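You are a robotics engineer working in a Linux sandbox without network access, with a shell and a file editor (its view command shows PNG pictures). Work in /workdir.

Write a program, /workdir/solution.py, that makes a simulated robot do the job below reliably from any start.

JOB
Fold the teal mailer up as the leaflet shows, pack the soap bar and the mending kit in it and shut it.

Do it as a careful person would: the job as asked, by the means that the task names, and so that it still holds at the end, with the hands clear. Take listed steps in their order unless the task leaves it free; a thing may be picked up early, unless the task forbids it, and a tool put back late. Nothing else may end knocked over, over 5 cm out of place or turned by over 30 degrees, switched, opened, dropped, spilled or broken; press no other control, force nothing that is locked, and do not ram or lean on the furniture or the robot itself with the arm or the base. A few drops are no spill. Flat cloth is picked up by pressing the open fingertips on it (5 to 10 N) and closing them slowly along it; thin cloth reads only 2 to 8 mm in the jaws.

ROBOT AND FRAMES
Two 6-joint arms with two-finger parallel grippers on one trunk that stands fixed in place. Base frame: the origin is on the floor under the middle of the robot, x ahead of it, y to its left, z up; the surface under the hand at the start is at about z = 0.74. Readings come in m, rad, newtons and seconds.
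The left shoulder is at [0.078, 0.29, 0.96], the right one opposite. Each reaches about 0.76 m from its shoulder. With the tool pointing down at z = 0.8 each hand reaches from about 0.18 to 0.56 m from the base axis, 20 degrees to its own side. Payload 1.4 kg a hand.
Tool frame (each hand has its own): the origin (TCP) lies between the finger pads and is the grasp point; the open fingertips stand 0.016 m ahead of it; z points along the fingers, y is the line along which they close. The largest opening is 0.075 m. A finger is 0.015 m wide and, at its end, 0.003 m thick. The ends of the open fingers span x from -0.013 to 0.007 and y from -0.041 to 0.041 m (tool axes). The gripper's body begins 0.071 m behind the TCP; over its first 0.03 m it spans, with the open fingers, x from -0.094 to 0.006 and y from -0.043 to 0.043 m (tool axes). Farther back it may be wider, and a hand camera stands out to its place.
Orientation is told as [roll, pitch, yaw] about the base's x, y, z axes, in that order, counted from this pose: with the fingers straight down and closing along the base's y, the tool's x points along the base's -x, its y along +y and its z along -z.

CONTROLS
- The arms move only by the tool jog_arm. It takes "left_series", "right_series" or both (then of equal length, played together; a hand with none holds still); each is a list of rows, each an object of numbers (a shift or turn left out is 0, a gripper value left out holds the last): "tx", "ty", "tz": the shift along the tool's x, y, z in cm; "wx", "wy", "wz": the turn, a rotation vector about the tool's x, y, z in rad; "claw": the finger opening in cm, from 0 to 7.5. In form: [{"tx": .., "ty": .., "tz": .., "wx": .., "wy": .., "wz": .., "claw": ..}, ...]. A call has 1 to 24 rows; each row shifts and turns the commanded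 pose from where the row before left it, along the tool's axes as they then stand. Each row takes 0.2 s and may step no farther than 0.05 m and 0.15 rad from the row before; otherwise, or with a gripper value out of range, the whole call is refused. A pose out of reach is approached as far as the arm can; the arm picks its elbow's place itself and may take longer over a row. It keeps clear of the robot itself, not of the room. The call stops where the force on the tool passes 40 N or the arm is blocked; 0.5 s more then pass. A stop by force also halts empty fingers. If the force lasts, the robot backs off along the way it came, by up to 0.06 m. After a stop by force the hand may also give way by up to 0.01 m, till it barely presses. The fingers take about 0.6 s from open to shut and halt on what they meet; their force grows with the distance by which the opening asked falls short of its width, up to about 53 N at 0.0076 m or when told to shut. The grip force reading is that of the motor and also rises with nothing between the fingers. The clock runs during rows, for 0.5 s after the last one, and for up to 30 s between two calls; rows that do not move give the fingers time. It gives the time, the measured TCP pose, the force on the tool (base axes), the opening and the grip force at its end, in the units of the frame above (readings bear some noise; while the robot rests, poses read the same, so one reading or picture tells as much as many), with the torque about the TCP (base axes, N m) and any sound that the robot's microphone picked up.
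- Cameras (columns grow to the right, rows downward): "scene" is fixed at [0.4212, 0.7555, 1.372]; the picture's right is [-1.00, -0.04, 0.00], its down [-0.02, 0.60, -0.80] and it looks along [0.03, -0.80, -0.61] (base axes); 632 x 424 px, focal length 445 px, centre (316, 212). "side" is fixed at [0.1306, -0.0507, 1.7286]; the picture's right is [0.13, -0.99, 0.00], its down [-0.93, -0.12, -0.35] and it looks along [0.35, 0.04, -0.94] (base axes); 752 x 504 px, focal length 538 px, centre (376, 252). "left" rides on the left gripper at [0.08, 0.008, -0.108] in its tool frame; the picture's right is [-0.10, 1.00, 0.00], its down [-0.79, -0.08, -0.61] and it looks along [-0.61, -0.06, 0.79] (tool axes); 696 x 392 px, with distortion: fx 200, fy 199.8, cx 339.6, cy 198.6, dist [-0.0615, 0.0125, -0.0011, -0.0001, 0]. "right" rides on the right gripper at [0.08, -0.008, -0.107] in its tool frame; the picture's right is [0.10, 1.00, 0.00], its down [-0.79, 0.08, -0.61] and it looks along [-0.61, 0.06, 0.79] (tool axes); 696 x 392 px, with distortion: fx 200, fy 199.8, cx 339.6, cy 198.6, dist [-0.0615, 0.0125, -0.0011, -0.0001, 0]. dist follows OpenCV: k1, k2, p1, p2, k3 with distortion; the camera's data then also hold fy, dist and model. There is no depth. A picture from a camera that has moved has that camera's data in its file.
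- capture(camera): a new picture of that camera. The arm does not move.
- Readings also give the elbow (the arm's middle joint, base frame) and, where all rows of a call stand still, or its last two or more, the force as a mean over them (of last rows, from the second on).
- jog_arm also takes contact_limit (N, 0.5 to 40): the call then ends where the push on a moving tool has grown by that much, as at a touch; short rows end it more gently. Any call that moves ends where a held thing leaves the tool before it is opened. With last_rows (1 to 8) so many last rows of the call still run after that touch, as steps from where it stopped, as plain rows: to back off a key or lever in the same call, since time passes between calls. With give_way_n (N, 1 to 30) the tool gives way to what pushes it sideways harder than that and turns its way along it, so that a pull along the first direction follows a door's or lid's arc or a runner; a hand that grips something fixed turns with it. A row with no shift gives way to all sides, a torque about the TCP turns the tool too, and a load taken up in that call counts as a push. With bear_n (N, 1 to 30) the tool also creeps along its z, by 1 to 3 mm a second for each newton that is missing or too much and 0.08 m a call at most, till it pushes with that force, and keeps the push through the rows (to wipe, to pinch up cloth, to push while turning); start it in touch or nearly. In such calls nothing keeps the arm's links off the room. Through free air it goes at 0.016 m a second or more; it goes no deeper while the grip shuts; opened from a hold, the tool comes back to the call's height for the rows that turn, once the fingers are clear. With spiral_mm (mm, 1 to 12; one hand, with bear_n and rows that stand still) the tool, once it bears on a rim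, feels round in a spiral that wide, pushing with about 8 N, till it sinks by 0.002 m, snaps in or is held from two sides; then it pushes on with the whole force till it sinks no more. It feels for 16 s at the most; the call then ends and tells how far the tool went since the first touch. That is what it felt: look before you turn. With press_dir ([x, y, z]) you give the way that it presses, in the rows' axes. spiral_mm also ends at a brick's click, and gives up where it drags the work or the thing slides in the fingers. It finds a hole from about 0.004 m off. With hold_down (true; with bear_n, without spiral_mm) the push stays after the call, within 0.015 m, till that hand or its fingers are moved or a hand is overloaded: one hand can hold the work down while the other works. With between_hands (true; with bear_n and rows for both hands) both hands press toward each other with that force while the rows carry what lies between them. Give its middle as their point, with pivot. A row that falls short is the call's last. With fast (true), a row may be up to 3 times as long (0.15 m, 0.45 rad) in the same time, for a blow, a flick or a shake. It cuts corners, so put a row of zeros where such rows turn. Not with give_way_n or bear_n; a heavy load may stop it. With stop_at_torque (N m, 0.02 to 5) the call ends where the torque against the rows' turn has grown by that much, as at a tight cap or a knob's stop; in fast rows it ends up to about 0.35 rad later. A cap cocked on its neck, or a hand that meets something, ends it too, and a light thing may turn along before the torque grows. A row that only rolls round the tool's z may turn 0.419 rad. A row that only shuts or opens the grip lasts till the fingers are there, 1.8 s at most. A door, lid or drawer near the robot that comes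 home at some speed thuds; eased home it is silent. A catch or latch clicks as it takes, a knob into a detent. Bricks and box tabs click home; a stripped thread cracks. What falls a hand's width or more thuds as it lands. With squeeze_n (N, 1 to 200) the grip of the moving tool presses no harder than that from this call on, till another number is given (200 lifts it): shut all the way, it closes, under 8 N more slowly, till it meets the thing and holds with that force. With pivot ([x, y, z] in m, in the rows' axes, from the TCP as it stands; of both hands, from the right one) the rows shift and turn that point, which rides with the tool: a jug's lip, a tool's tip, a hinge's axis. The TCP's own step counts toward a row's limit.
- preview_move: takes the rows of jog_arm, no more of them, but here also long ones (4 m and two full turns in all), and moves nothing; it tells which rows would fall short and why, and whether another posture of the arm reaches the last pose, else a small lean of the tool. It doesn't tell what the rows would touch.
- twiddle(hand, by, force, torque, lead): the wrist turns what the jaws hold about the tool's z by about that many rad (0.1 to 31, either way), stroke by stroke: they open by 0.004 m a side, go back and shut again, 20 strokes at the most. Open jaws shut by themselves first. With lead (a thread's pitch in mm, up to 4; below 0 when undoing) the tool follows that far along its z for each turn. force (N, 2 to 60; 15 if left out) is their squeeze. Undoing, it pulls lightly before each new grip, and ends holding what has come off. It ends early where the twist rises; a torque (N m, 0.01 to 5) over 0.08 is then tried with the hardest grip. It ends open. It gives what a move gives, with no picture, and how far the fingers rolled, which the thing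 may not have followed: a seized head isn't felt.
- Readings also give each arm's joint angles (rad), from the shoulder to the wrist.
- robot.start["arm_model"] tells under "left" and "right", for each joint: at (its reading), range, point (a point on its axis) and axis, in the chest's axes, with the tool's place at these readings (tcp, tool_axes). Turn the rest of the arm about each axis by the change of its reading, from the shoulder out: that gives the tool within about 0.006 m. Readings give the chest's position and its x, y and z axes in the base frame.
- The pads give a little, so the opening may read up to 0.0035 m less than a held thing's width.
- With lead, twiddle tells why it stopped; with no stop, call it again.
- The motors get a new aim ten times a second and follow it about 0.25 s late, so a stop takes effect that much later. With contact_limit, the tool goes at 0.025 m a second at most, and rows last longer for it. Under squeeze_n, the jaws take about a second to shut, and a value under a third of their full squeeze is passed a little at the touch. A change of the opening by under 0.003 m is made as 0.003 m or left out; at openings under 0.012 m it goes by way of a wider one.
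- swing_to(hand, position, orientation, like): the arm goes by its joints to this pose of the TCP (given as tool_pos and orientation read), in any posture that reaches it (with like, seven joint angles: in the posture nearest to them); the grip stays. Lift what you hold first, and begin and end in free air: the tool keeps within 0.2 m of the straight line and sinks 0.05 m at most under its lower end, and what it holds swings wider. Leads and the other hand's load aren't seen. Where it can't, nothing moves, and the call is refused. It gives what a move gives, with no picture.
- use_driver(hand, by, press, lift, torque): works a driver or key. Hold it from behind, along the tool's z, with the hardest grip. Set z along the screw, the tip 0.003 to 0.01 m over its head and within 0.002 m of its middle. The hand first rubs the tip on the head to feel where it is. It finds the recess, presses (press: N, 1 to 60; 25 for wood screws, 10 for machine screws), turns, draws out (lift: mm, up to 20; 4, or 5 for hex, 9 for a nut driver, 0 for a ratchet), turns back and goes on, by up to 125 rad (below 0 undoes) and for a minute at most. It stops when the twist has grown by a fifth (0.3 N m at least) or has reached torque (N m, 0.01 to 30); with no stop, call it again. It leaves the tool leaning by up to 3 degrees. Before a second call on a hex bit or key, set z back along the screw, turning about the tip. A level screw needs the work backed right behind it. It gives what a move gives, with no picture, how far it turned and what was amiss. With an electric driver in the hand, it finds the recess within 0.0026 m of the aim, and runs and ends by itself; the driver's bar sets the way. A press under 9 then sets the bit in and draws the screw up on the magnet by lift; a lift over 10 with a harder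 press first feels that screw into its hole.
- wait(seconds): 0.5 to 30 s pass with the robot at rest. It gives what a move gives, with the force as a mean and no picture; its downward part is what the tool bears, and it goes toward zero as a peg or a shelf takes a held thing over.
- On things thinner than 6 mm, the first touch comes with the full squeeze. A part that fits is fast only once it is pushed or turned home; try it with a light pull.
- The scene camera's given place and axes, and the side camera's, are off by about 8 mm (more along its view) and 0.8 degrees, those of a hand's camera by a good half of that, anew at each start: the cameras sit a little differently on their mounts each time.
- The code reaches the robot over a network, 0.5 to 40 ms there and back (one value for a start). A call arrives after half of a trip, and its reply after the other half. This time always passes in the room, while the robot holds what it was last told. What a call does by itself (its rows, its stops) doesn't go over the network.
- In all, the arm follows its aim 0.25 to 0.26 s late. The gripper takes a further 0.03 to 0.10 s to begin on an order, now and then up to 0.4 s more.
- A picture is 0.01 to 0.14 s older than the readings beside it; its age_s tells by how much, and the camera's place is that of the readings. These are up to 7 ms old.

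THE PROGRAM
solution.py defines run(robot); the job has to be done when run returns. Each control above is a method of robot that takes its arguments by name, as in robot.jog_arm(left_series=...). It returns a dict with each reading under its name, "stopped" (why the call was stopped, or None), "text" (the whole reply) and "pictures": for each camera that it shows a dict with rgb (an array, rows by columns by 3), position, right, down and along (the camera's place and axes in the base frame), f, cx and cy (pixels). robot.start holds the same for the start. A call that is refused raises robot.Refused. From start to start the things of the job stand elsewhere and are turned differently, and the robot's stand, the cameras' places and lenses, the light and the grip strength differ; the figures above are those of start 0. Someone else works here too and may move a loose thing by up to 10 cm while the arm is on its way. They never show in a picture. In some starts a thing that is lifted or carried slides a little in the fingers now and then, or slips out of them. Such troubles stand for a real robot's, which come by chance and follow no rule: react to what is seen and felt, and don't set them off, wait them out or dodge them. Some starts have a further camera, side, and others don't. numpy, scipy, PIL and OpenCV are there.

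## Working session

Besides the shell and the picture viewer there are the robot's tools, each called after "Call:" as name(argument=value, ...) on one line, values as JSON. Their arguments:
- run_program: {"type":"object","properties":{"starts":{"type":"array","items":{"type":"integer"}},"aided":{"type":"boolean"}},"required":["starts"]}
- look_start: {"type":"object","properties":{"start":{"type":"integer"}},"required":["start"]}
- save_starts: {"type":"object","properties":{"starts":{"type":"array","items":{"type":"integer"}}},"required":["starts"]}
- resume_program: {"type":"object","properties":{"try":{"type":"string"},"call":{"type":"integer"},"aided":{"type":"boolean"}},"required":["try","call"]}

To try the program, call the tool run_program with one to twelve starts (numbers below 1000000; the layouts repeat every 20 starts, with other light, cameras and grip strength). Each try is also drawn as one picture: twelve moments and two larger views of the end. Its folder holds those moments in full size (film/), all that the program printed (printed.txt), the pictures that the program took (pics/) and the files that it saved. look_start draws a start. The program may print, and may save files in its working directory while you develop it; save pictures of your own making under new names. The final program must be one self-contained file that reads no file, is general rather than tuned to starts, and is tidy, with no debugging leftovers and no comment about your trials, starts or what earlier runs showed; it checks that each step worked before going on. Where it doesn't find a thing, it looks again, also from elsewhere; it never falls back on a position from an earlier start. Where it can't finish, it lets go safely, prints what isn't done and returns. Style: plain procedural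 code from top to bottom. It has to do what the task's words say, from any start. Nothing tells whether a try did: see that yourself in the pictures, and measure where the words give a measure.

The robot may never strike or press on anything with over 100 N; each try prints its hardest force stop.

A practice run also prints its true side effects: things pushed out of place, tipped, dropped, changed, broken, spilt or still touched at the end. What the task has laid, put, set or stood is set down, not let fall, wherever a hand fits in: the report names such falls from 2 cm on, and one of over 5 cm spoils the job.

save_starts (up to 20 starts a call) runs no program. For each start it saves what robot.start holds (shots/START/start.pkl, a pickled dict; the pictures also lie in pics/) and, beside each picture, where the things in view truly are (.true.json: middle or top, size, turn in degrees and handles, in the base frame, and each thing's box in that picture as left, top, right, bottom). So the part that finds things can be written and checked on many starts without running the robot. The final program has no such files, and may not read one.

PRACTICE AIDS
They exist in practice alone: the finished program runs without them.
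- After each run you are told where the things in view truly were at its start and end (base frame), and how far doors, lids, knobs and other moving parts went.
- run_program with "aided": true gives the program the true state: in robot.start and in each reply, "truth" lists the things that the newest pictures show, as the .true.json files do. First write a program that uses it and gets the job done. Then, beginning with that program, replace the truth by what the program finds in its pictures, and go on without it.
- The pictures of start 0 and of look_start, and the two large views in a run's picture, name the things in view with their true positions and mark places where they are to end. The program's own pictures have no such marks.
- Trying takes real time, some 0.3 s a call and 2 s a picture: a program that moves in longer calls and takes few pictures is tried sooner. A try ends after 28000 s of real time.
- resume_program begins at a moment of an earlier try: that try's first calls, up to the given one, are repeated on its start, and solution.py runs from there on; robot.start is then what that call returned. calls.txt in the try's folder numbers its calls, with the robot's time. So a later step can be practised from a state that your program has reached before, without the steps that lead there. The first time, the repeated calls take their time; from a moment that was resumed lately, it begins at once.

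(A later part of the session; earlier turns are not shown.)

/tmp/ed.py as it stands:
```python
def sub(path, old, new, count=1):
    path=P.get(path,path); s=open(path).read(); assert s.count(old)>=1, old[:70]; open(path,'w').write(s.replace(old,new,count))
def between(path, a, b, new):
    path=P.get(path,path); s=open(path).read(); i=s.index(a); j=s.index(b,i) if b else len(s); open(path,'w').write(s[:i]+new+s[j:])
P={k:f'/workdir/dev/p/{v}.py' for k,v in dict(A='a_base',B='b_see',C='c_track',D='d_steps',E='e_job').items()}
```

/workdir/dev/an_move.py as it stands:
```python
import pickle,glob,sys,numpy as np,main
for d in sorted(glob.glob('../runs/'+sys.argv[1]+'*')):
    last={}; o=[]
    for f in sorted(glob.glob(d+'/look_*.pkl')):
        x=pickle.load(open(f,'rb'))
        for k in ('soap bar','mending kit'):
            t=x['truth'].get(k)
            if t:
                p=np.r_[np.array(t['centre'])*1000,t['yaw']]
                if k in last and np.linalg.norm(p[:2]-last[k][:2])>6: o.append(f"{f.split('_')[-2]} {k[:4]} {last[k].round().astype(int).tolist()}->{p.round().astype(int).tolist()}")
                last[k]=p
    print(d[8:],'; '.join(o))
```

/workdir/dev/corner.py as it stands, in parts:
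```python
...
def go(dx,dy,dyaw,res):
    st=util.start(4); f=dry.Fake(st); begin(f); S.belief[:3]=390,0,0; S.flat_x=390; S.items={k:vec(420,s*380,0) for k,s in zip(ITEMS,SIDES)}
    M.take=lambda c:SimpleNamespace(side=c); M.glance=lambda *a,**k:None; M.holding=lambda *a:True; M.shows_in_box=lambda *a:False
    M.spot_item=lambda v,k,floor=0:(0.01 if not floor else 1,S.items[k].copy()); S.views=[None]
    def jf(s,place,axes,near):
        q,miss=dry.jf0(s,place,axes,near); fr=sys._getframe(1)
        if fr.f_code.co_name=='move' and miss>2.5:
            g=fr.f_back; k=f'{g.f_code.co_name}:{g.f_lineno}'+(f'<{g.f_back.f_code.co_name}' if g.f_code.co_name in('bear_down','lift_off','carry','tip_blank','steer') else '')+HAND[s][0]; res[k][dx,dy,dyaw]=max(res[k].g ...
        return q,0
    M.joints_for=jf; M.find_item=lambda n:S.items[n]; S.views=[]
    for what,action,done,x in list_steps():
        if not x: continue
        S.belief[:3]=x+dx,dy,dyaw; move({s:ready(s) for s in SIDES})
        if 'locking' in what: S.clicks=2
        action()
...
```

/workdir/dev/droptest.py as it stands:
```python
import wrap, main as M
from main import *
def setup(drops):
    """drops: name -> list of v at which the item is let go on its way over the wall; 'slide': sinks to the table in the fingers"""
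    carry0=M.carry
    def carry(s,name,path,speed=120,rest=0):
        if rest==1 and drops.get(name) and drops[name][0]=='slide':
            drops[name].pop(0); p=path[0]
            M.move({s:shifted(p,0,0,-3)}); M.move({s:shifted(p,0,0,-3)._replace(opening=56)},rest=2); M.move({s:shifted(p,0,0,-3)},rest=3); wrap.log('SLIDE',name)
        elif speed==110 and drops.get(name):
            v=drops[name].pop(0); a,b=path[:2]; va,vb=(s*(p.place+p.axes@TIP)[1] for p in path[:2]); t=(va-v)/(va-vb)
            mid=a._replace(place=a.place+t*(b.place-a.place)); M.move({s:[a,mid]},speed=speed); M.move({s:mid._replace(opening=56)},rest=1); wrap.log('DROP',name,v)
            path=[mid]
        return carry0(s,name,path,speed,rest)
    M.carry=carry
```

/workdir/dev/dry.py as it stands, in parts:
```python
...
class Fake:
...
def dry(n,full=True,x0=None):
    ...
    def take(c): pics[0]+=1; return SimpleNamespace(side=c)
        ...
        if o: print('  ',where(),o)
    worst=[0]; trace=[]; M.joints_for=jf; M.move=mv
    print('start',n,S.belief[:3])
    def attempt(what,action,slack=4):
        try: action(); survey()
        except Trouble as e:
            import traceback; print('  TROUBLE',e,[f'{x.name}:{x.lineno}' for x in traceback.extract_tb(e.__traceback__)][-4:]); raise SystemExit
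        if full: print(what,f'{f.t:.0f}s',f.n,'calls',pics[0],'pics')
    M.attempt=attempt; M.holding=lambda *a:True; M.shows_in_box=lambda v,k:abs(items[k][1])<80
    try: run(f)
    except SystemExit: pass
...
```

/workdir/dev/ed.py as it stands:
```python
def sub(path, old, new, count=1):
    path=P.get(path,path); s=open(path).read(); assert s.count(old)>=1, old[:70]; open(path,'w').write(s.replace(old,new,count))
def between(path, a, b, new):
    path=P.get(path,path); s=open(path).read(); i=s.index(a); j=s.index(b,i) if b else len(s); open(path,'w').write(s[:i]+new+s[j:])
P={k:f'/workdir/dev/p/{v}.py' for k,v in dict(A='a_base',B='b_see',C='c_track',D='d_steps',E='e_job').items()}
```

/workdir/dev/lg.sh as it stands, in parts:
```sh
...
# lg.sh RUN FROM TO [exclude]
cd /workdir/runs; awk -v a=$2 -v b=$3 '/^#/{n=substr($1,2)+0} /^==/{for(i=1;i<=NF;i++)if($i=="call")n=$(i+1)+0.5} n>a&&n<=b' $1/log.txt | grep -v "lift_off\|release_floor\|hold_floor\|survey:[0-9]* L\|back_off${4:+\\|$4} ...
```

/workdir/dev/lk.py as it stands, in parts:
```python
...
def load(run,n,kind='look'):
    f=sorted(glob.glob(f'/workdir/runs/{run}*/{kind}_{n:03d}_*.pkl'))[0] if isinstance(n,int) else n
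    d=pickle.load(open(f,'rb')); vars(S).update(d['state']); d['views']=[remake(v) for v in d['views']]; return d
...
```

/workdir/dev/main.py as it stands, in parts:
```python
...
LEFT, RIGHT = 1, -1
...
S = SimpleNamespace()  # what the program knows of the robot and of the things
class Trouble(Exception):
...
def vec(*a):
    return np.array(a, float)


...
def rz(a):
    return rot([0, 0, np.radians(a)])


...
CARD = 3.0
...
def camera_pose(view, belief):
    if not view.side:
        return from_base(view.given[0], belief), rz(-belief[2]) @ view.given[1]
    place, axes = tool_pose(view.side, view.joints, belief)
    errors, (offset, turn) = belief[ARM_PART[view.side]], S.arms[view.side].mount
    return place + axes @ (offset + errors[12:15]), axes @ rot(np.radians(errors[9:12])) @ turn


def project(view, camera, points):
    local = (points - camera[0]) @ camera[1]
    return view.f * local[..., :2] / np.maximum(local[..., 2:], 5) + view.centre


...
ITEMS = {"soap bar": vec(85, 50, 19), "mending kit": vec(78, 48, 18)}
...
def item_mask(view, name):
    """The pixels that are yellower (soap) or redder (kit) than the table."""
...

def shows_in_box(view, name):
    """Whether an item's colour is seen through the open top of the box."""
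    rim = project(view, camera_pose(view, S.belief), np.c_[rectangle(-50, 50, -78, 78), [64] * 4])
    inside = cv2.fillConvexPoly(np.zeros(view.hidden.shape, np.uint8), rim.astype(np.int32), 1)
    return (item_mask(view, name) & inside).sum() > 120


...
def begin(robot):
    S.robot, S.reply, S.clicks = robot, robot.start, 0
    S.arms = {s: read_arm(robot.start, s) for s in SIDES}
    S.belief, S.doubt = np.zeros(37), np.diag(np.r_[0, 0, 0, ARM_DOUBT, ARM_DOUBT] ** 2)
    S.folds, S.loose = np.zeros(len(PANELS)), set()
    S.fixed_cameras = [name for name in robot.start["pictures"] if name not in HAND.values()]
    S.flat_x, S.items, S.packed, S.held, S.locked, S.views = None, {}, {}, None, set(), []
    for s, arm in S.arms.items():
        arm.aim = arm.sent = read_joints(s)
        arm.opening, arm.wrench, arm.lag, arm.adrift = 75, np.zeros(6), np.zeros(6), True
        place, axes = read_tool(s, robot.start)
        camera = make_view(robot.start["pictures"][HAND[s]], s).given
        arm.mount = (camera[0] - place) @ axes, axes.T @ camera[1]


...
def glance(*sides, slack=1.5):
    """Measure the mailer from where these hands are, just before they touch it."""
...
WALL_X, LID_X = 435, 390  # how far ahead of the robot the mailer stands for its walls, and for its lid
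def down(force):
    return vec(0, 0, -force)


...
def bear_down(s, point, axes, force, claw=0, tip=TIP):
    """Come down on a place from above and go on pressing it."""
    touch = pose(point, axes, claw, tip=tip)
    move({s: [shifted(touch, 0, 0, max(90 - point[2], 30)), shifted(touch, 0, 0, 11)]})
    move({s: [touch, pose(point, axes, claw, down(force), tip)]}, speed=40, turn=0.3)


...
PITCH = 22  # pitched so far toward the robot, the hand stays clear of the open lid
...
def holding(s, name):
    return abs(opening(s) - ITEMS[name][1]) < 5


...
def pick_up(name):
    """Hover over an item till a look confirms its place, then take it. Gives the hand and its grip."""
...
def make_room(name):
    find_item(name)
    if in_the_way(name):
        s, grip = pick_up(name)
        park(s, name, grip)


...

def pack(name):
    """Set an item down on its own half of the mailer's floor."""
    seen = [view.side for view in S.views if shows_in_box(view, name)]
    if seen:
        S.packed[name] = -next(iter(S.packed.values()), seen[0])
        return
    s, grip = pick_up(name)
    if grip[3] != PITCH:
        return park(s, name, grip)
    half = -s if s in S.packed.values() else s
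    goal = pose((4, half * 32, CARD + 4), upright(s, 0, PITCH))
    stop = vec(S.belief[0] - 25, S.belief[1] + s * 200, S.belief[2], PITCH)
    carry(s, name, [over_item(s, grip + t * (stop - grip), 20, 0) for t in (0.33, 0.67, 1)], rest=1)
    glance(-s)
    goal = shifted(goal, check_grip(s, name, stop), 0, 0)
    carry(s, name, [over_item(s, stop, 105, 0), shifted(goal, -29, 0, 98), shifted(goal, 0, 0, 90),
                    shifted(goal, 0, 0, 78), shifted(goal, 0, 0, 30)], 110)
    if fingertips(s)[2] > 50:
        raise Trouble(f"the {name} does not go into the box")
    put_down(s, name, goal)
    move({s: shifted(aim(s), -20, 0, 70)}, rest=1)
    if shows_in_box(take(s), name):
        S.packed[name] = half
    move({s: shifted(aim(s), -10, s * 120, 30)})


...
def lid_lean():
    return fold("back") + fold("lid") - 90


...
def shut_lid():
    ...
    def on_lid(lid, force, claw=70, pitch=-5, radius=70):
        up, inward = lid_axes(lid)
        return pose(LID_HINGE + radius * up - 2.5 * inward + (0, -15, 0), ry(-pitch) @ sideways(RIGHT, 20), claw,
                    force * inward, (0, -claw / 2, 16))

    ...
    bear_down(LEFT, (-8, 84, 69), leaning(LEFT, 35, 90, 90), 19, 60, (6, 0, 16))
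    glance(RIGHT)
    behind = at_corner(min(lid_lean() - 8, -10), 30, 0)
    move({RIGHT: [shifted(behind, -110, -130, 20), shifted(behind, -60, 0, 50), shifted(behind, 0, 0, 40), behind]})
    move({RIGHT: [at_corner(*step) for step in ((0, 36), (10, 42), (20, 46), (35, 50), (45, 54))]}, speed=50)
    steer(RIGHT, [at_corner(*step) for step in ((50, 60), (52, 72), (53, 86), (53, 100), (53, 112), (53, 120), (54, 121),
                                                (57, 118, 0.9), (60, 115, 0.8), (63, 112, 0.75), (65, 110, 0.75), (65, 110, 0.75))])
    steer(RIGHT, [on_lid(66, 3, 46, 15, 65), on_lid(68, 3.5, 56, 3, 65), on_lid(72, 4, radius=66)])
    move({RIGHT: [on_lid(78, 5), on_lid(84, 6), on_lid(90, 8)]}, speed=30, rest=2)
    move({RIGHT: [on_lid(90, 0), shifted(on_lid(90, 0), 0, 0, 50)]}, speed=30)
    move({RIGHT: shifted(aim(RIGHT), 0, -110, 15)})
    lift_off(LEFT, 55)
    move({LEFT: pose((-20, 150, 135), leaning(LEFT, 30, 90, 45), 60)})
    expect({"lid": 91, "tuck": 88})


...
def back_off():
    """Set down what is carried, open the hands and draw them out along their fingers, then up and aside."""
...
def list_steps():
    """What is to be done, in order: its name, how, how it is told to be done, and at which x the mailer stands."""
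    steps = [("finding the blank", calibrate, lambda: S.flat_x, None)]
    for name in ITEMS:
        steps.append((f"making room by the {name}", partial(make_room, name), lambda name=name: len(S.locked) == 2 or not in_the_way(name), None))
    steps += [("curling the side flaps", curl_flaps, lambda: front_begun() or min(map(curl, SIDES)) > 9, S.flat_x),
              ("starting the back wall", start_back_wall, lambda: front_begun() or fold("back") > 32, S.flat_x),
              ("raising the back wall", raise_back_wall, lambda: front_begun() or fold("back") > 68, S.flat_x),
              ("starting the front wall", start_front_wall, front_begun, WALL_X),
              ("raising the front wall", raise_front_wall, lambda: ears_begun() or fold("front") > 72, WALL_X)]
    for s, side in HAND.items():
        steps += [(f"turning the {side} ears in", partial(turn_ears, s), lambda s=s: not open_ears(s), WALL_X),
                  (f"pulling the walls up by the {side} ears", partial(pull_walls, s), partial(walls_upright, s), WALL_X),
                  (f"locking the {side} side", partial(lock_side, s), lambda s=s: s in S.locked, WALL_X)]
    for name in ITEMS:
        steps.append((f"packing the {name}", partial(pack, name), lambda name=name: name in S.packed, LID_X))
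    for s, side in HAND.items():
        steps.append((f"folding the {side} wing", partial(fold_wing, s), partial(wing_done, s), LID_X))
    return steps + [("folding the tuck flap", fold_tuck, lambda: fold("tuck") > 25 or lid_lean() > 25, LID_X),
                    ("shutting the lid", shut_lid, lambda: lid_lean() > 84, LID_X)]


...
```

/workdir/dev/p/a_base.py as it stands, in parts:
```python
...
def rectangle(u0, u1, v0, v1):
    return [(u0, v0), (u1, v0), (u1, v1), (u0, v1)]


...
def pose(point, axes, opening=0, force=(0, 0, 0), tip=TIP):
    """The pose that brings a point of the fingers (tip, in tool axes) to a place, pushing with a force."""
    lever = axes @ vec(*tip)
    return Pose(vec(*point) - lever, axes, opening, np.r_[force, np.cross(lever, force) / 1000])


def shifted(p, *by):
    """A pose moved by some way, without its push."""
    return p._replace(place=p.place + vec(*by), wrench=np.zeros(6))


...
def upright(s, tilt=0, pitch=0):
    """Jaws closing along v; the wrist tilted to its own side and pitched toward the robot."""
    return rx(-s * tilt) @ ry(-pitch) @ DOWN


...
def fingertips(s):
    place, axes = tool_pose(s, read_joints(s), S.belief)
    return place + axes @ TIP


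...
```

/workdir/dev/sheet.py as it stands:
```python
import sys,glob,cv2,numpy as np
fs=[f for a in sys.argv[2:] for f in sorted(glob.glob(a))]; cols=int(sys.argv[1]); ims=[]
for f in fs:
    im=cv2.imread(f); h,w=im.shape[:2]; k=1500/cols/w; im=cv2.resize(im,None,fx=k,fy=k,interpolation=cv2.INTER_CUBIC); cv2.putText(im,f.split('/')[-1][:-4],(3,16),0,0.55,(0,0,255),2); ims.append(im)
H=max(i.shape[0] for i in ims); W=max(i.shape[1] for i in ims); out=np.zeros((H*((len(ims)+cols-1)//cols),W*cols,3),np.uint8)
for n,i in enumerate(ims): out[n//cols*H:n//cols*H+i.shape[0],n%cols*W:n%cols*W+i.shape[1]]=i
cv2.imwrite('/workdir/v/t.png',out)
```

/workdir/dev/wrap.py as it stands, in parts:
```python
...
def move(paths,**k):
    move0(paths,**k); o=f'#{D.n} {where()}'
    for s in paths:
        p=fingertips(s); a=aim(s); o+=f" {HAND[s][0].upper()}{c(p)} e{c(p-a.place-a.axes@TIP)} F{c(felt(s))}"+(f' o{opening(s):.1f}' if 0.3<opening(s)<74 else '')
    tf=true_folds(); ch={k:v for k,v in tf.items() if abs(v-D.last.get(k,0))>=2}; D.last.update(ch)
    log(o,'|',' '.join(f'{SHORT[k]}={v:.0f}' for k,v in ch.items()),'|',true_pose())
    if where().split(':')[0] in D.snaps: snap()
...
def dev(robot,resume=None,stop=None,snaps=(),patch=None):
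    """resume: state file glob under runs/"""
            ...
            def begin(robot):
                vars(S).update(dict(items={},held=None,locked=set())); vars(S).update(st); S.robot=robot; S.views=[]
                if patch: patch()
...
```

```bash
cd /workdir/dev; sed 's/<attempt:[0-9]*//; s/ |  | / | /' ../runs/104_start22/log.txt | cut -c1-150 | grep -v "lift_off\|back_off\|survey:[0-9]* L\|drag\|bear_down\|hold_item\|release_item" | head -150; python an_move.py 104; python sheet.py 5 '../runs/104_start22/snap*'
```

```text
#274 LOOK survey:799<run:1650 409/470 at 405,-2,0 d0,0,0 err -5,6,1,1 |  
== packing the soap bar call 274 t=527 real=3 clicks=0
#275 pick_up:1350 L-21,341,111 e-1,-1,1 F0,0,-1 | -5,6,1,1
#276 ITEM soap bar 0.022 385,342,0 err 11,-4,-1
#277 pick_up:1350 L-23,343,58 e-2,-1,-2 F0,0,1 | -5,6,1,1
#278 ITEM soap bar 0.022 385,341,-1 err 11,-5,-2
#279 pick_up:1362 L-25,341,3 e-4,-3,-2 F0,0,1 | -5,6,1,1
#280 pick_up:1364 L-24,342,3 e-4,-1,-2 F0,0,2 o49.6 | -5,6,1,1
#281 carry:1319 L-21,342,19 e-1,-1,-1 F0,0,1 o49.6 | -5,6,1,1
#282 pack:1429 L-27,297,14 e-5,1,-3 F0,0,2 o49.6 | -5,6,1,1
#283 pack:1429 L-27,296,14 e-5,0,-3 F0,0,2 o55.7 | -5,6,1,1
#284 pack:1429 L-27,296,14 e-5,0,-3 F0,0,2 o49.2 | -5,6,1,1
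SLIDE soap bar
#285 carry:1319 L-29,200,19 e-3,0,-1 F0,0,0 o49.2 | -5,6,1,1
#286 LOOK glance:813<pack:1430 198/234 at 404,-2,0 d0,0,0 err -4,6,1,1 |  
#287 ITEM soap bar 0.083 372,198,-2 err 0,-5,-3
#287 ITEM soap bar 0.008 384,197,-1 err 12,-6,-2
#288 check_grip:1411 L-31,201,3 e-5,2,-2 F0,0,0 o58.1 | -4,6,1,1
#289 check_grip:1412 L-31,201,3 e-5,2,-2 F0,0,1 o49.6 | -4,6,1,1
#290 carry:1319 L-8,32,33 e-5,1,-4 F0,0,1 o49.6 | -4,6,1,1
#291 put_down:1370 L-8,32,7 e-5,0,0 F1,0,-3 o49.6 | -4,6,1,1
#292 put_down:1371 L-6,30,7 e-3,-1,0 F0,0,0 o57.6 | -6,9,1,0
#293 put_down:1373 L-4,30,37 e-1,-2,0 F0,0,0 o57.6 | -6,9,1,0
#294 pack:1437 L-23,31,107 e0,0,-1 F0,0,0 o57.6 | -6,9,1,0
#296 pack:1440 L-33,151,137 e0,-1,0 F0,0,0 o57.6 | -6,9,1,0
#299 LOOK survey:799 382/465 at 404,1,-2 d-1,3,-1 err -5,6,1,2 |  
== packing the mending kit call 299 t=558 real=51 clicks=0
#300 pick_up:1350 R-16,-446,109 e0,0,-1 F0,0,1 | -5,6,1,2
#301 ITEM mending kit 0.015 375,-449,46 err -6,-10,-2
#302 pick_up:1350 R-18,-450,60 e-1,0,0 F0,0,0 | -5,6,1,2
#303 ITEM mending kit 0.008 375,-446,46 err -6,-7,-2
#304 pick_up:1362 R-20,-446,5 e-3,1,0 F0,0,-1 | -5,6,1,2
#305 pick_up:1364 R-16,-448,4 e0,-1,-1 F-1,0,1 o46.5 | -5,6,1,2
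#306 carry:1319 R-18,-446,20 e-1,1,0 F0,0,1 o46.5 | -5,6,1,2
#307 carry:1319 R-20,-200,19 e0,0,-1 F0,0,0 o46.5 | -5,6,1,2
#308 LOOK glance:813<pack:1430 204/229 at 404,0,-1 d0,-1,0 err -5,7,1,1 |  
#309 ITEM mending kit 0.031 380,-197,3 err 0,-5,3
#309 ITEM mending kit 0.084 392,-197,1 err 12,-5,1
#310 pack:1432 R-26,-76,103 e-1,0,-2 F0,0,1 o46.5 | -5,7,1,1
#311 pack:1432 R-25,-75,104 e0,1,-1 F0,0,0 o56.6 | -5,7,1,1
DROP mending kit 76
#312 carry:1319 R-25,-75,104 e0,1,-1 F0,0,0 | -5,7,1,1
PRINT Trouble with packing the mending kit: the mending kit is not in the fingers.
#323 LOOK survey:799<recover:1598 366/454 at 403,0,-2 d-1,0,0 err -4,7,1,2 |  
#323 REVIEW 369/455 |  1.8s
== packing the mending kit call 323 t=589 real=98 clicks=0
#326 LOOK survey:799 372/461 at 403,0,-2 d0,0,0 err -5,7,1,2 |  
== folding the left wing call 326 t=592 real=103 clicks=0
#330 LOOK glance:813<fold_wing:1497 7/138 at 403,0,-2 d0,0,0 err -29,-7,1,-2 |  
PRINT Trouble with folding the left wing: the mailer is not as it was.
#344 LOOK survey:799<recover:1598 305/394 at 379,-13,-5 d-25,-13,-4 err -5,6,1,1 |  
#344 REVIEW 306/394 |  1.7s
== folding the left wing call 344 t=616 real=144 clicks=0
#348 LOOK glance:813<fold_wing:1497 145/174 at 376,-14,-6 d-3,-2,-1 err -7,6,1,1 |  
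#349 start_wing:1475 L58,105,130 e-1,1,-1 F0,0,-1 o59.5 | -7,6,1,1
#351 start_wing:1476 L53,102,128 e-6,-3,-3 F1,1,2 o2.1 | lid=-12 | -17,3,1,-2
#354 start_wing:1479 L27,76,134 e-11,4,-1 F2,0,2 o2.3 | lid=-14 Lw=94 | -20,5,1,2
#356 start_wing:1480 L32,96,132 e-11,2,-2 F2,-1,-2 o2.1 | lid=-12 Lw=54 | -21,5,1,1
#358 start_wing:1481 L32,96,132 e-12,2,-2 F2,-1,-3 o30.0 | lid=-16 Lw=49 | -21,4,1,1
#360 start_wing:1482 L21,117,183 e0,0,-1 F0,0,1 o30.0 | -21,4,1,1
#362 fold_wing:1502 L91,112,113 e0,1,-3 F0,0,0 o62.1 | -21,4,1,1
#363 fold_wing:1503 L69,51,125 e6,-2,2 F1,-1,-1 o40.5 | lid=-29 Lw=142 | -21,4,1,1
#364 fold_wing:1505 L68,47,124 e0,4,4 F0,-2,-1 o28.3 | lid=-27 Lw=157 | -21,4,1,1
#365 fold_wing:1506 L59,44,125 e-10,1,5 F3,-3,-3 o6.3 | B=87 lid=-16 Lw=172 | -21,3,1,1
#366 fold_wing:1507 L64,85,124 e0,-1,1 F0,0,0 o57.2 | lid=-22 Lw=93 | -21,3,1,1
#367 fold_wing:1508 L-21,185,139 e-1,0,-1 F0,0,1 | -21,3,1,1
#372 LOOK survey:799 291/409 at 361,-15,-7 d-15,-1,-1 err -8,5,1,2 | lid=-24(-22) Lw=92(93) 
== sliding the mailer call 372 t=669 real=263 clicks=0
#382 LOOK survey:799 336/433 at 393,-2,0 d3,-2,0 err -6,7,1,1 |  
== folding the right wing call 382 t=684 real=292 clicks=0
#386 LOOK glance:813<fold_wing:1497 137/161 at 393,-2,-1 d0,0,0 err -6,7,1,2 |  
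#387 start_wing:1475 R68,-105,132 e2,0,2 F0,0,0 o60.0 | -6,7,1,2
#389 start_wing:1476 R67,-105,132 e0,0,3 F0,0,0 o2.1 | B=90 lid=-11 Rw=-2 | -6,7,1,2
#392 start_wing:1479 R36,-72,137 e-2,0,2 F1,0,-2 o2.1 | Rw=99 | -5,7,1,2
#394 start_wing:1480 R42,-95,135 e-1,-1,2 F1,1,-1 o2.1 | Rw=54 | -5,7,1,2
#396 start_wing:1481 R42,-95,131 e-1,-1,-2 F0,0,0 o30.0 | lid=-16 Rw=50 | -5,7,1,2
#398 start_wing:1482 R21,-117,185 e0,0,1 F0,0,0 o30.0 | -5,7,1,2
#400 fold_wing:1502 R94,-111,113 e-1,0,-3 F0,0,0 o62.1 | -5,6,1,2
#401 fold_wing:1503 R76,-51,122 e9,2,-1 F0,1,-1 o40.3 | lid=-27 Rw=139 | -5,6,1,2
#402 fold_wing:1505 R73,-47,120 e2,-4,1 F0,2,0 o28.3 | lid=-23 Rw=152 | -5,6,1,2
#403 fold_wing:1506 R68,-45,122 e-4,-2,2 F2,2,-1 o6.7 | lid=-14 Rw=172 | -5,7,1,2
#404 fold_wing:1507 R70,-86,124 e1,0,0 F0,0,0 o57.2 | lid=-21 Rw=93 | -5,6,1,2
#405 fold_wing:1508 R-20,-184,139 e0,1,-1 F0,0,1 | -5,6,1,2
#410 LOOK survey:799 298/397 at 393,-1,0 d0,1,0 err -5,5,1,1 | lid=-21(-21) Rw=91(92) 
== folding the tuck flap call 410 t=737 real=396 clicks=0
#414 LOOK glance:813<fold_tuck:1521 89/123 at 393,-1,0 d0,0,0 err -5,5,1,1 |  
#415 fold_tuck:1523 R101,-39,187 e-1,1,-2 F0,-1,1 o50.0 | -5,5,1,1
#416 fold_tuck:1524 R96,-39,186 e-5,2,-3 F1,0,0 o2.1 | tuck=20 | -5,5,1,1
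#418 fold_tuck:1527 R43,-42,173 e2,-2,-1 F2,0,0 o2.1 | lid=-7 tuck=84 | -5,5,1,1
#419 fold_tuck:1528 R34,-41,186 e0,-1,-3 F-1,-1,1 o2.1 | lid=-0 tuck=44 | -5,5,1,1
#420 fold_tuck:1529 R34,-41,187 e0,-1,-3 F0,0,0 o30.0 | lid=-6 | -5,5,1,1
#421 fold_tuck:1530 R-20,-169,198 e0,1,-2 F-1,-1,2 o30.0 | lid=-10 | -5,5,1,1
#426 LOOK survey:799 323/416 at 394,-2,0 d1,-1,0 err -6,6,1,1 | lid=-10(-10) tuck=42(43) 
== shutting the lid call 426 t=777 real=473 clicks=0
#427 shut_lid:1550 L-21,140,129 e-1,0,-1 F0,1,1 o59.1 | -6,6,1,1
#430 LOOK glance:813<shut_lid:1552 150/191 at 394,-2,-1 d0,0,0 err -5,6,1,2 |  
#432 shut_lid:1554 R96,-14,206 e-2,1,-4 F0,0,1 o44.6 | -5,5,1,2
#433 shut_lid:1555 R-37,-16,142 e2,-1,0 F-1,-1,-1 o44.6 | lid=45 tuck=54 | -5,5,1,2
#434 steer:362 R-43,-16,126 e1,-1,-2 F0,0,-2 o44.6 | lid=52 tuck=58 | -5,5,1,2
#435 steer:362 R-43,-18,113 e-3,-4,-7 F2,-1,-1 o42.0 | lid=56 tuck=68 | -5,5,1,2
#436 steer:362 R-35,-18,107 e-2,-6,-9 F3,-1,0 o42.0 | tuck=85 | -5,5,1,2
#437 steer:362 R-22,-19,108 e3,-9,-7 F3,0,0 o42.0 | lid=53 tuck=105 | -5,5,1,2
#438 steer:362 R-21,-18,103 e2,-11,-6 F3,1,-1 o42.0 | lid=55 tuck=111 | -5,5,1,2
#439 steer:362 R-19,-18,97 e0,-13,-8 F3,1,-1 o42.0 | lid=58 tuck=117 | -5,5,1,2
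#440 steer:362 R-18,-18,96 e-2,-15,-8 F3,1,-1 o42.0 | -5,5,1,2
#441 steer:362 R-19,-16,96 e0,-16,-7 F4,2,-2 o42.0 | -5,5,1,2
#442 steer:362 R-20,-15,94 e2,-15,-5 F3,1,-1 o42.0 | tuck=119 | -5,5,1,2
#443 steer:362 R-22,-13,92 e6,-14,-1 F2,1,-1 o42.0 | -5,5,1,2
#444 steer:362 R-22,-13,90 e10,-12,1 F1,1,0 o42.0 | F=90 lid=60 | -5,5,1,2
#445 steer:362 R-23,-13,89 e12,-11,3 F1,1,-1 o42.2 | -5,5,1,2
#446 steer:362 R-31,-14,86 e-4,1,-2 F-1,0,-3 o45.2 | lid=68 tuck=104 | -5,5,1,2
#447 steer:362 R-35,-15,87 e-5,1,-4 F-2,-1,-1 o56.6 | lid=70 | -5,5,1,2
#448 steer:362 R-40,-15,89 e-1,1,-4 F-2,-1,-1 o70.1 | -5,5,1,2
#449 shut_lid:1559 R-46,-14,75 e5,1,5 F-2,0,-8 o69.9 | lid=82 tuck=97 | -5,5,1,2
#450 shut_lid:1560 R-49,-18,118 e2,-3,-2 F0,0,1 o70.1 | -5,5,1,2
#451 shut_lid:1561 R-53,-126,134 e-2,0,-1 F0,0,1 o70.1 | -5,5,1,2
#453 shut_lid:1563 L-20,149,134 e0,-1,-1 F0,0,0 o59.1 | -5,4,1,2
#456 LOOK survey:799 309/362 at 395,-4,-1 d1,-2,0 err -6,6,1,2 | lid=91(81) tuck=88(97) 
PRINT The mailer is folded, packed and shut.
== end call 456 t=825 real=569 clicks=0
104_start22 286 soap [374, 346, 749, 1]->[372, 203, 754, 1]; 299 soap [372, 203, 754, 1]->[394, 37, 752, 0]; 308 mend [381, -439, 749, 48]->[380, -192, 765, 0]; 323 mend [380, -192, 765, 0]->[391, -39, 780, 31]; 330 soap [394, 37, 752, 0]->[370, 24, 752, -4]; 330 mend [391, -39, 780, 31]->[356, -51, 779, 19]; 348 mend [356, -51, 779, 19]->[349, -53, 778, 16]; 372 soap [365, 23, 752, -5]->[351, 21, 752, -6]; 372 mend [349, -53, 778, 16]->[330, -58, 779, 3]; 382 soap [351, 21, 752, -6]->[381, 34, 752, 0]; 382 mend [330, -58, 779, 3]->[369, -47, 779, 9]; 410 soap [381, 34, 752, 0]->[387, 31, 752, 0]; 456 mend [370, -48, 779, 7]->[379, -47, 752, 1]
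```

View /workdir/runs/104_start22/film.png

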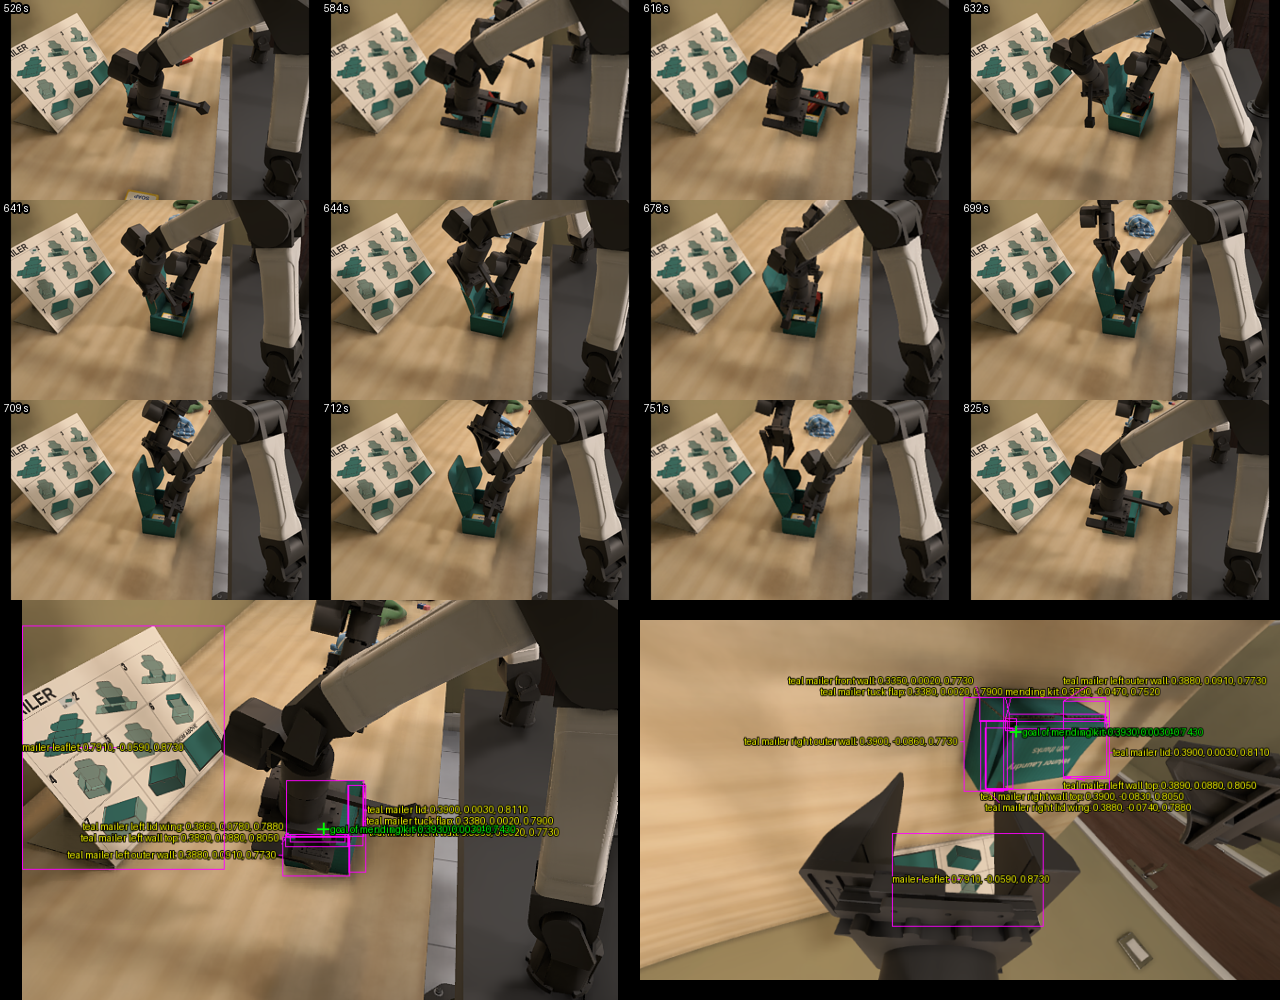

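```bash
cd /workdir/dev; for d in ../runs/099_* ../runs/104*; do grep "shut_lid" $d/log.txt | grep -v "steer\|LOOK\|bear\|lift" | tail -4 | head -1 | sed 's/<attempt:[0-9]*//' | cut -c1-110 ; grep "bear_down" $d/log.txt | tail -1 | cut -c1-70;  done; ls ../runs/104_start22/look_45*; cat lk.py | head -40
```

```text
#399 shut_lid:1535 R-51,-18,67 e0,-3,-3 F-1,0,-6 o69.8 | lid=91 tuck=88 | 7,2,1,2
#379 bear_down:871 L-10,93,61 e-2,4,-5 F0,-1,-19 o58.7 |  | 5,3,1,1
#475 bear_down:871 L-18,35,19 e-5,5,-3 F1,-1,-20 |  | -1,-7,1,-1
#396 shut_lid:1535 R-48,-16,66 e3,-1,-4 F-2,0,-4 o70.2 | lid=91 tuck=88 | 3,-2,1,0
#376 bear_down:871 L-15,91,59 e-7,2,-6 F0,1,-19 o59.6 |  | 2,0,1,-1
#396 shut_lid:1535 R-48,-16,66 e3,-1,-4 F-2,0,-5 o69.9 | lid=91 tuck=88 | 5,-2,1,0
#376 bear_down:871 L-12,92,59 e-4,4,-7 F0,0,-19 o60.0 |  | 4,-2,1,0
#438 shut_lid:1535 R-48,-16,67 e3,-1,-3 F-2,0,-5 o70.2 | lid=91 tuck=88 | -1,0,1,0
#418 bear_down:871 L-11,91,59 e-3,2,-6 F0,0,-19 o58.9 |  | -1,0,1,0
#385 shut_lid:1535 R-46,-15,66 e4,0,-4 F-2,0,-5 o70.4 | lid=91 tuck=88 | -3,-9,1,-2
#365 bear_down:871 L-14,91,59 e-6,2,-6 F0,0,-19 o58.9 |  | -4,-9,1,-2
#389 shut_lid:1535 R-49,-15,67 e2,0,-3 F-2,0,-5 o69.5 | lid=91 tuck=88 | -4,3,1,1
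#369 bear_down:871 L-12,92,60 e-4,3,-5 F0,0,-19 o61.2 |  | -5,4,1,0
#390 shut_lid:1535 R-50,-17,66 e1,-1,-4 F-2,-1,-4 o69.9 | lid=91 tuck=88 | -2,6,1,1
#370 bear_down:871 L-9,90,62 e-1,1,-3 F0,1,-18 o61.5 |  | -3,7,1,1
#396 shut_lid:1535 R-50,-18,67 e1,-3,-4 F-2,0,-6 o69.7 | lid=91 tuck=88 | -4,6,1,2
#376 bear_down:871 L-12,91,62 e-4,3,-3 F0,0,-19 o61.4 |  | -5,7,1,2
#399 shut_lid:1535 R-47,-17,67 e4,-2,-3 F-2,0,-5 o70.0 | lid=91 tuck=88 | -6,2,1,0
#379 bear_down:871 L-11,92,61 e-3,4,-5 F0,-1,-19 o59.9 |  | -7,3,1,0
#397 shut_lid:1535 R-48,-18,67 e2,-3,-3 F-2,0,-6 o69.3 | lid=91 tuck=88 | -4,6,1,1
#377 bear_down:871 L-13,92,61 e-5,4,-5 F0,0,-19 o59.0 |  | -4,6,1,1
#412 shut_lid:1535 R-48,-15,66 e3,0,-4 F-2,0,-5 o69.7 | lid=91 tuck=88 | -3,6,1,2
#392 bear_down:871 L-10,91,61 e-3,2,-4 F-1,0,-19 o58.8 |  | -3,7,1,2
#449 shut_lid:1559 R-46,-14,75 e5,1,5 F-2,0,-8 o69.9 | lid=82 tuck=97 | -5,5,1,2
#429 bear_down:876 L-13,90,63 e-5,1,-3 F0,1,-19 o58.7 |  | -5,6,1,1
../runs/104_start22/look_456_38.pkl
"""reload saved looks"""
import sys, glob, pickle, numpy as np, cv2, main as M, draw
from main import *
np.set_printoptions(suppress=True,precision=1,linewidth=220)
def remake(v):
    S.reply=S.reply
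    rj=M.read_joints; M.read_joints=lambda s:v.joints
    w=make_view(dict(rgb=v.rgb,f=v.f,cx=v.centre[0],cy=v.centre[1],position=v.given[0]/1000,right=v.given[1][:,0],down=v.given[1][:,1],along=v.given[1][:,2]),v.side)
    M.read_joints=rj; return w
def load(run,n,kind='look'):
    f=sorted(glob.glob(f'/workdir/runs/{run}*/{kind}_{n:03d}_*.pkl'))[0] if isinstance(n,int) else n
    d=pickle.load(open(f,'rb')); vars(S).update(d['state']); d['views']=[remake(v) for v in d['views']]; return d
def true_folds(d):
    f=d['folds'].copy()
    for k,v in d['tf'].items(): f[INDEX[k]]=v
    return f
if __name__=='__main__':
    ims=[]
    for a in sys.argv[2:]:
        d=load(sys.argv[1],int(a.rstrip('t'))); f=fit_views(d['views'],d['start'],d['slack'],d['loose'])
        for v,cam in zip(d['views'],fitted_cameras(f)): ims.append((a,draw.overlay(v,cam,true_folds(d) if a.endswith('t') else f.folds,z=3)))
    draw.sheet(ims,cols=2,w=760,h=480)
```

```bash
cd /workdir/dev; cat > an_in.py <<'E'
import pickle,glob,sys,numpy as np,main
from main import rz
for d in sorted(glob.glob('../runs/'+sys.argv[1]+'*')):
    seq={'soap bar':[],'mending kit':[]}
    for f in sorted(glob.glob(d+'/look_*.pkl')):
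        x=pickle.load(open(f,'rb')); m=x['truth'].get('teal mailer')
        for k in seq:
            t=x['truth'].get(k)
            if t and m and t['centre'][2]<0.79:
                p=(np.array(t['centre'])-m['centre'])*1000@rz(m['yaw']+90); 
                if abs(p[1])<80:
                    r='%d,%d,%d'%(round(p[0]),round(p[1]),(t['yaw']-m['yaw'])%180-90)
                    seq[k].append(r)
    print(d[8:],' | '.join(f'{k[:4]} {v[0]} -> {v[-1]}' for k,v in seq.items() if v))
E
python an_in.py 09[59]; python an_in.py 10[34]
```

```text
095_start15 soap -2,30,1 -> -3,31,1 | mend 5,-29,1 -> 10,-27,0
095_start17 soap -2,31,0 -> -5,36,0 | mend -2,-31,0 -> 1,-30,0
095_start4 soap -3,31,0 -> -3,31,-1 | mend 2,-30,0 -> 11,-26,0
095_start7 
095_start8 soap -2,30,0 -> -3,31,0 | mend -1,-33,0 -> 5,-32,1
099_start11 soap -1,31,-1 -> 4,31,-1 | mend 0,-30,0 -> 1,-31,0
099_start13 soap -4,30,1 -> 1,31,1 | mend -2,-30,1 -> 1,-29,1
099_start14 soap -1,31,0 -> 2,31,0 | mend -2,-32,0 -> -1,-32,0
099_start16 soap -4,31,1 -> -1,32,0 | mend 4,-30,1 -> 6,-30,1
099_start18 soap -5,30,0 -> -1,30,0 | mend -1,-30,0 -> 2,-28,0
099_start19 soap -3,31,-1 -> 0,33,-1 | mend -5,-33,-1 -> 0,-30,0
099_start20 soap 1,30,0 -> 9,28,0 | mend -2,-33,0 -> 1,-32,0
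099_start21 soap -1,29,1 -> 9,27,1 | mend -3,-30,0 -> -1,-31,1
099_start22 soap 3,33,1 -> 9,29,2 | mend -2,-32,0 -> 1,-32,1
099_start23 soap -2,30,1 -> 7,28,0 | mend 1,-30,1 -> 3,-29,1
099_start7 soap -3,30,0 -> 5,29,0 | mend -2,-32,0 -> 0,-31,0
099_start9 soap -3,32,0 -> 5,27,1 | mend -2,-30,0 -> 0,-31,0
103_start22 soap -2,30,-1 -> -1,32,-2 | mend -1,-32,-1 -> -1,-32,-1
104_start22 soap -5,30,0 -> 2,25,-1 | mend -8,-46,31 -> -11,-49,0
```

```bash
cd /workdir/dev; python - <<'E'
from ed import *
between('B','def shows_in_box(view, name):',None,'''def spot_in_box(view, name):
    """Where an item's colour is seen through the open top of the box, or None."""
    camera = camera_pose(view, S.belief)
    rim = project(view, camera, np.c_[rectangle(-50, 50, -78, 78), [64] * 4])
    inside = cv2.fillConvexPoly(np.zeros(view.hidden.shape, np.uint8), rim.astype(np.int32), 1)
    pixels = np.argwhere(item_mask(view, name) & inside)[:, ::-1]
    if len(pixels) < 120:
        return None
    ray = camera[1] @ np.r_[(pixels.mean(0) - view.centre) / view.f, 1]
    return camera[0] + ray * (CARD + ITEMS[name][2] - camera[0][2]) / ray[2]


''')
between('D','def pack(name):','''    s, grip = pick_up(name)
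    if grip[3] != PITCH''','''def fish_out(s, name):
    """Slide an item that has fallen into the box off the walls, and lift it out. Gives whether that worked."""
    def at(height, claw=0, force=0):
        return pose((0, s * 32, height), upright(s, 0, PITCH), claw, down(force))

    move({s: at(110)}, rest=1)
    seen = spot_in_box(take(s), name)
    if seen is not None:
        bear_down(s, (0, np.clip(seen[1], -58, 58), seen[2]), at(0).axes, 4)
        move({s: [at(seen[2], 0, 4), at(seen[2]), at(85)]}, speed=40)
    move({s: at(85, 72)}, rest=2)
    glance(-s)
    move({s: at(8, 72)}, speed=40)
    move({s: at(8)}, rest=3, squeeze_n=30)
    caught = holding(s, name)
    S.held = (s, name, vec(0, 0, 0, PITCH)) if caught else None
    back_off()
    return caught


def pack(name):
    """Set an item down on its own half of the mailer's floor."""
    seen = [place for place in (spot_in_box(view, name) for view in S.views) if place is not None]
    if seen:
        half = -next(iter(S.packed.values()), RIGHT if np.mean(seen, 0)[1] > 0 else LEFT)
        if not fish_out(half, name):
            S.packed[name] = half
        return
''')
sub('D','if shows_in_box(take(s), name):','if spot_in_box(take(s), name) is not None:')
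sub('D','goal = pose((4, half * 32, CARD + 4)','goal = pose((7, half * 32, CARD + 4)')
sub('D','shifted(goal, -29, 0, 98)','shifted(goal, -32, 0, 98)')
sub('D','''on_lid(90, 8)]}, speed=30, rest=2)
''','''on_lid(90, 8)]}, speed=30, rest=2)
    S.lid_down = fingertips(RIGHT)[2] < 71
''')
sub('E','lambda: lid_lean() > 84, LID_X)','lambda: S.lid_down and lid_lean() > 84, LID_X)')
sub('C','''    S.flat_x, S.items, S.packed, S.held, S.locked, S.views = None, {}, {}, None, set(), []
''','''    S.flat_x, S.items, S.packed, S.held, S.locked, S.views, S.lid_down = None, {}, {}, None, set(), [], False
''')
E
sed -i 's/M.shows_in_box=lambda v,k:abs(items\[k\]\[1\])<80/M.spot_in_box=lambda v,k:vec(0,items[k][1],22) if abs(items[k][1])<80 else None/' dry.py; sed -i 's/M.shows_in_box=lambda \*a:False/M.spot_in_box=lambda *a:None/' corner.py; sed -i 's/dict(items={},held=None,locked=set())/dict(items={},held=None,locked=set(),lid_down=False)/' wrap.py
./mk.sh; python dry.py 4f | tail -5; cd ..; cat > solution.py <<'E'
import sys; sys.path.insert(0,'/workdir/dev')
from wrap import dev
import droptest, main as M
def run(robot):
    droptest.setup({'soap bar':[78,45],'mending kit':[76,55]})
    dev(robot,resume='099_start22/state_271.pkl',stop='wing',snaps=('fish_out',),patch=M.survey)
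E
```

```text
   steer:362<shut_lid:1583  apart (28, 'cam/g-1')
   steer:362<shut_lid:1583  apart (28, 'cam/g-1')
   shut_lid:1588<run:1690  apart (28, 'cam/g-1')
shutting the lid 722s 322 calls 88 pics
The mailer is folded, packed and shut.
```

Call:
resume_program(try="runs/099_start22", call=271, aided=true)

```text
start 22: the program ran to its end; ended at 752 s after 207 calls; force stops 2, the hardest at 40 N; side effects: care kit was dropped, not set down; mending kit was let fall 6 cm into its place; picture: runs/105_start22/film.png
truly, at the start (base frame, m): teal mailer middle [0.393, -0.157, 0.741], turned -78.0 degrees; soap bar middle [0.365, 0.246, 0.749], turned 29.0 degrees; teal mailer inside top [0.397, -0.156, 0.743], turned -78.0 degrees; mending kit middle [0.381, -0.439, 0.749], turned 48.0 degrees; teal mailer left front ear middle [0.288, -0.069, 0.741], turned to -0.0 degrees (shut 90.0, open 0.0); teal mailer left inner wall middle [0.353, 0.028, 0.741], turned to 0.0 degrees (shut 90.0, open 0.0); teal mailer left wall top middle [0.36, -0.006, 0.741], turned to 0.0 degrees (shut 90.0, open 0.0); teal mailer left outer wall middle [0.368, -0.04, 0.741], turned to -0.0 degrees (shut 90.0, open 0.0); teal mailer right front ear middle [0.334, -0.281, 0.741], turned to -0.0 degrees (shut 90.0, open 0.0); teal mailer left back ear middle [0.452, -0.033, 0.741], turned to 0.0 degrees (shut 90.0, open 0.0); teal mailer front wall middle [0.31, -0.175, 0.741], turned to 0.0 degrees (shut 90.0, open 0.0); teal mailer right outer wall middle [0.418, -0.274, 0.741], turned to -0.0 degrees (shut 90.0, open 0.0); teal mailer right wall top middle [0.426, -0.309, 0.741], turned to 0.0 degrees (shut 90.0, open 0.0); teal mailer right inner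 wall middle [0.433, -0.342, 0.741], turned to 0.0 degrees (shut 90.0, open 0.0); teal mailer right back ear middle [0.498, -0.246, 0.741], turned to 0.0 degrees (shut 90.0, open 0.0); teal mailer back wall middle [0.477, -0.139, 0.741], turned to -0.0 degrees (shut 90.0, open 0.0)
truly, at the end (base frame, m): teal mailer middle [0.385, 0.005, 0.741], turned -94.0 degrees; soap bar middle [0.39, 0.042, 0.768], turned 1.0 degrees; teal mailer inside top [0.389, 0.005, 0.743], turned -94.0 degrees; mending kit middle [0.377, -0.012, 0.752], turned -140.0 degrees; teal mailer right lid wing middle [0.453, -0.1, 0.853], turned to -1.0 degrees (shut 90.0, open 0.0); teal mailer left wall top middle [0.391, 0.09, 0.805], turned to 80.9 degrees (shut 90.0, open 0.0); teal mailer right wall top middle [0.38, -0.08, 0.805], turned to 81.9 degrees (shut 90.0, open 0.0); teal mailer left lid wing middle [0.46, 0.1, 0.856], turned to 15.7 degrees (shut 90.0, open 0.0); teal mailer left outer wall middle [0.391, 0.093, 0.773], turned to 89.6 degrees (shut 90.0, open 0.0); teal mailer right outer wall middle [0.38, -0.083, 0.773], turned to 89.6 degrees (shut 90.0, open 0.0); teal mailer left inner wall middle [0.39, 0.086, 0.775], turned to 98.4 degrees (shut 90.0, open 0.0); teal mailer right inner wall middle [0.38, -0.076, 0.774], turned to 97.4 degrees (shut 90.0, open 0.0); teal mailer lid middle [0.459, 0.0, 0.853], turned to -21.0 degrees (shut 90.0, open 0.0); teal mailer front wall middle [0.331, 0.008, 0.773], turned to 89.4 degrees (shut 90.0, open 0.0); teal mailer tuck flap middle [0.489, -0.002, 0.928], turned to -0.6 degrees (shut 90.0, open 0.0); teal mailer back wall middle [0.44, 0.002, 0.773], turned to 89.3 degrees (shut 90.0, open 0.0)
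truly, parts that move: teal mailer left front ear turns from 90 (shut) to 0 (open) degrees: -0 at the start, -0 to 90 on the way, 89.5 at the end; teal mailer left inner wall turns from 90 (shut) to 0 (open) degrees: 0 at the start, 0 to 98.8 on the way, 98.4 at the end; teal mailer left wall top turns from 90 (shut) to 0 (open) degrees: 0 at the start, 0 to 80.9 on the way, 80.9 at the end; teal mailer left outer wall turns from 90 (shut) to 0 (open) degrees: -0 at the start, -0 to 90.4 on the way, 89.6 at the end; teal mailer right front ear turns from 90 (shut) to 0 (open) degrees: -0 at the start, -0 to 90 on the way, 89.5 at the end; teal mailer left back ear turns from 90 (shut) to 0 (open) degrees: 0 at the start, 0 to 0 on the way, 0 at the end; teal mailer front wall turns from 90 (shut) to 0 (open) degrees: 0 at the start, 0 to 89.5 on the way, 89.4 at the end; teal mailer right outer wall turns from 90 (shut) to 0 (open) degrees: -0 at the start, -0 to 90.4 on the way, 89.6 at the end
Trouble with packing the soap bar: the soap bar is not in the fingers.
Trouble with packing the soap bar: the mailer is not as it was.
Trouble with packing the soap bar: a move was cut short (stopped in row 3 (left hand): the force on the tool passed its limit at 40 N (the readings are from after the stop); the commanded pose is now the measured one).
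Trouble with packing the soap bar: a move was cut short (stopped in row 3 (left hand): the force on the tool passed its limit at 40 N (the readings are from after the stop); the commanded pose is now the measured one).
Trouble with packing the mending kit: the mending kit is not in the fingers.
Trouble with packing the mending kit: the mailer is not as it was.
```

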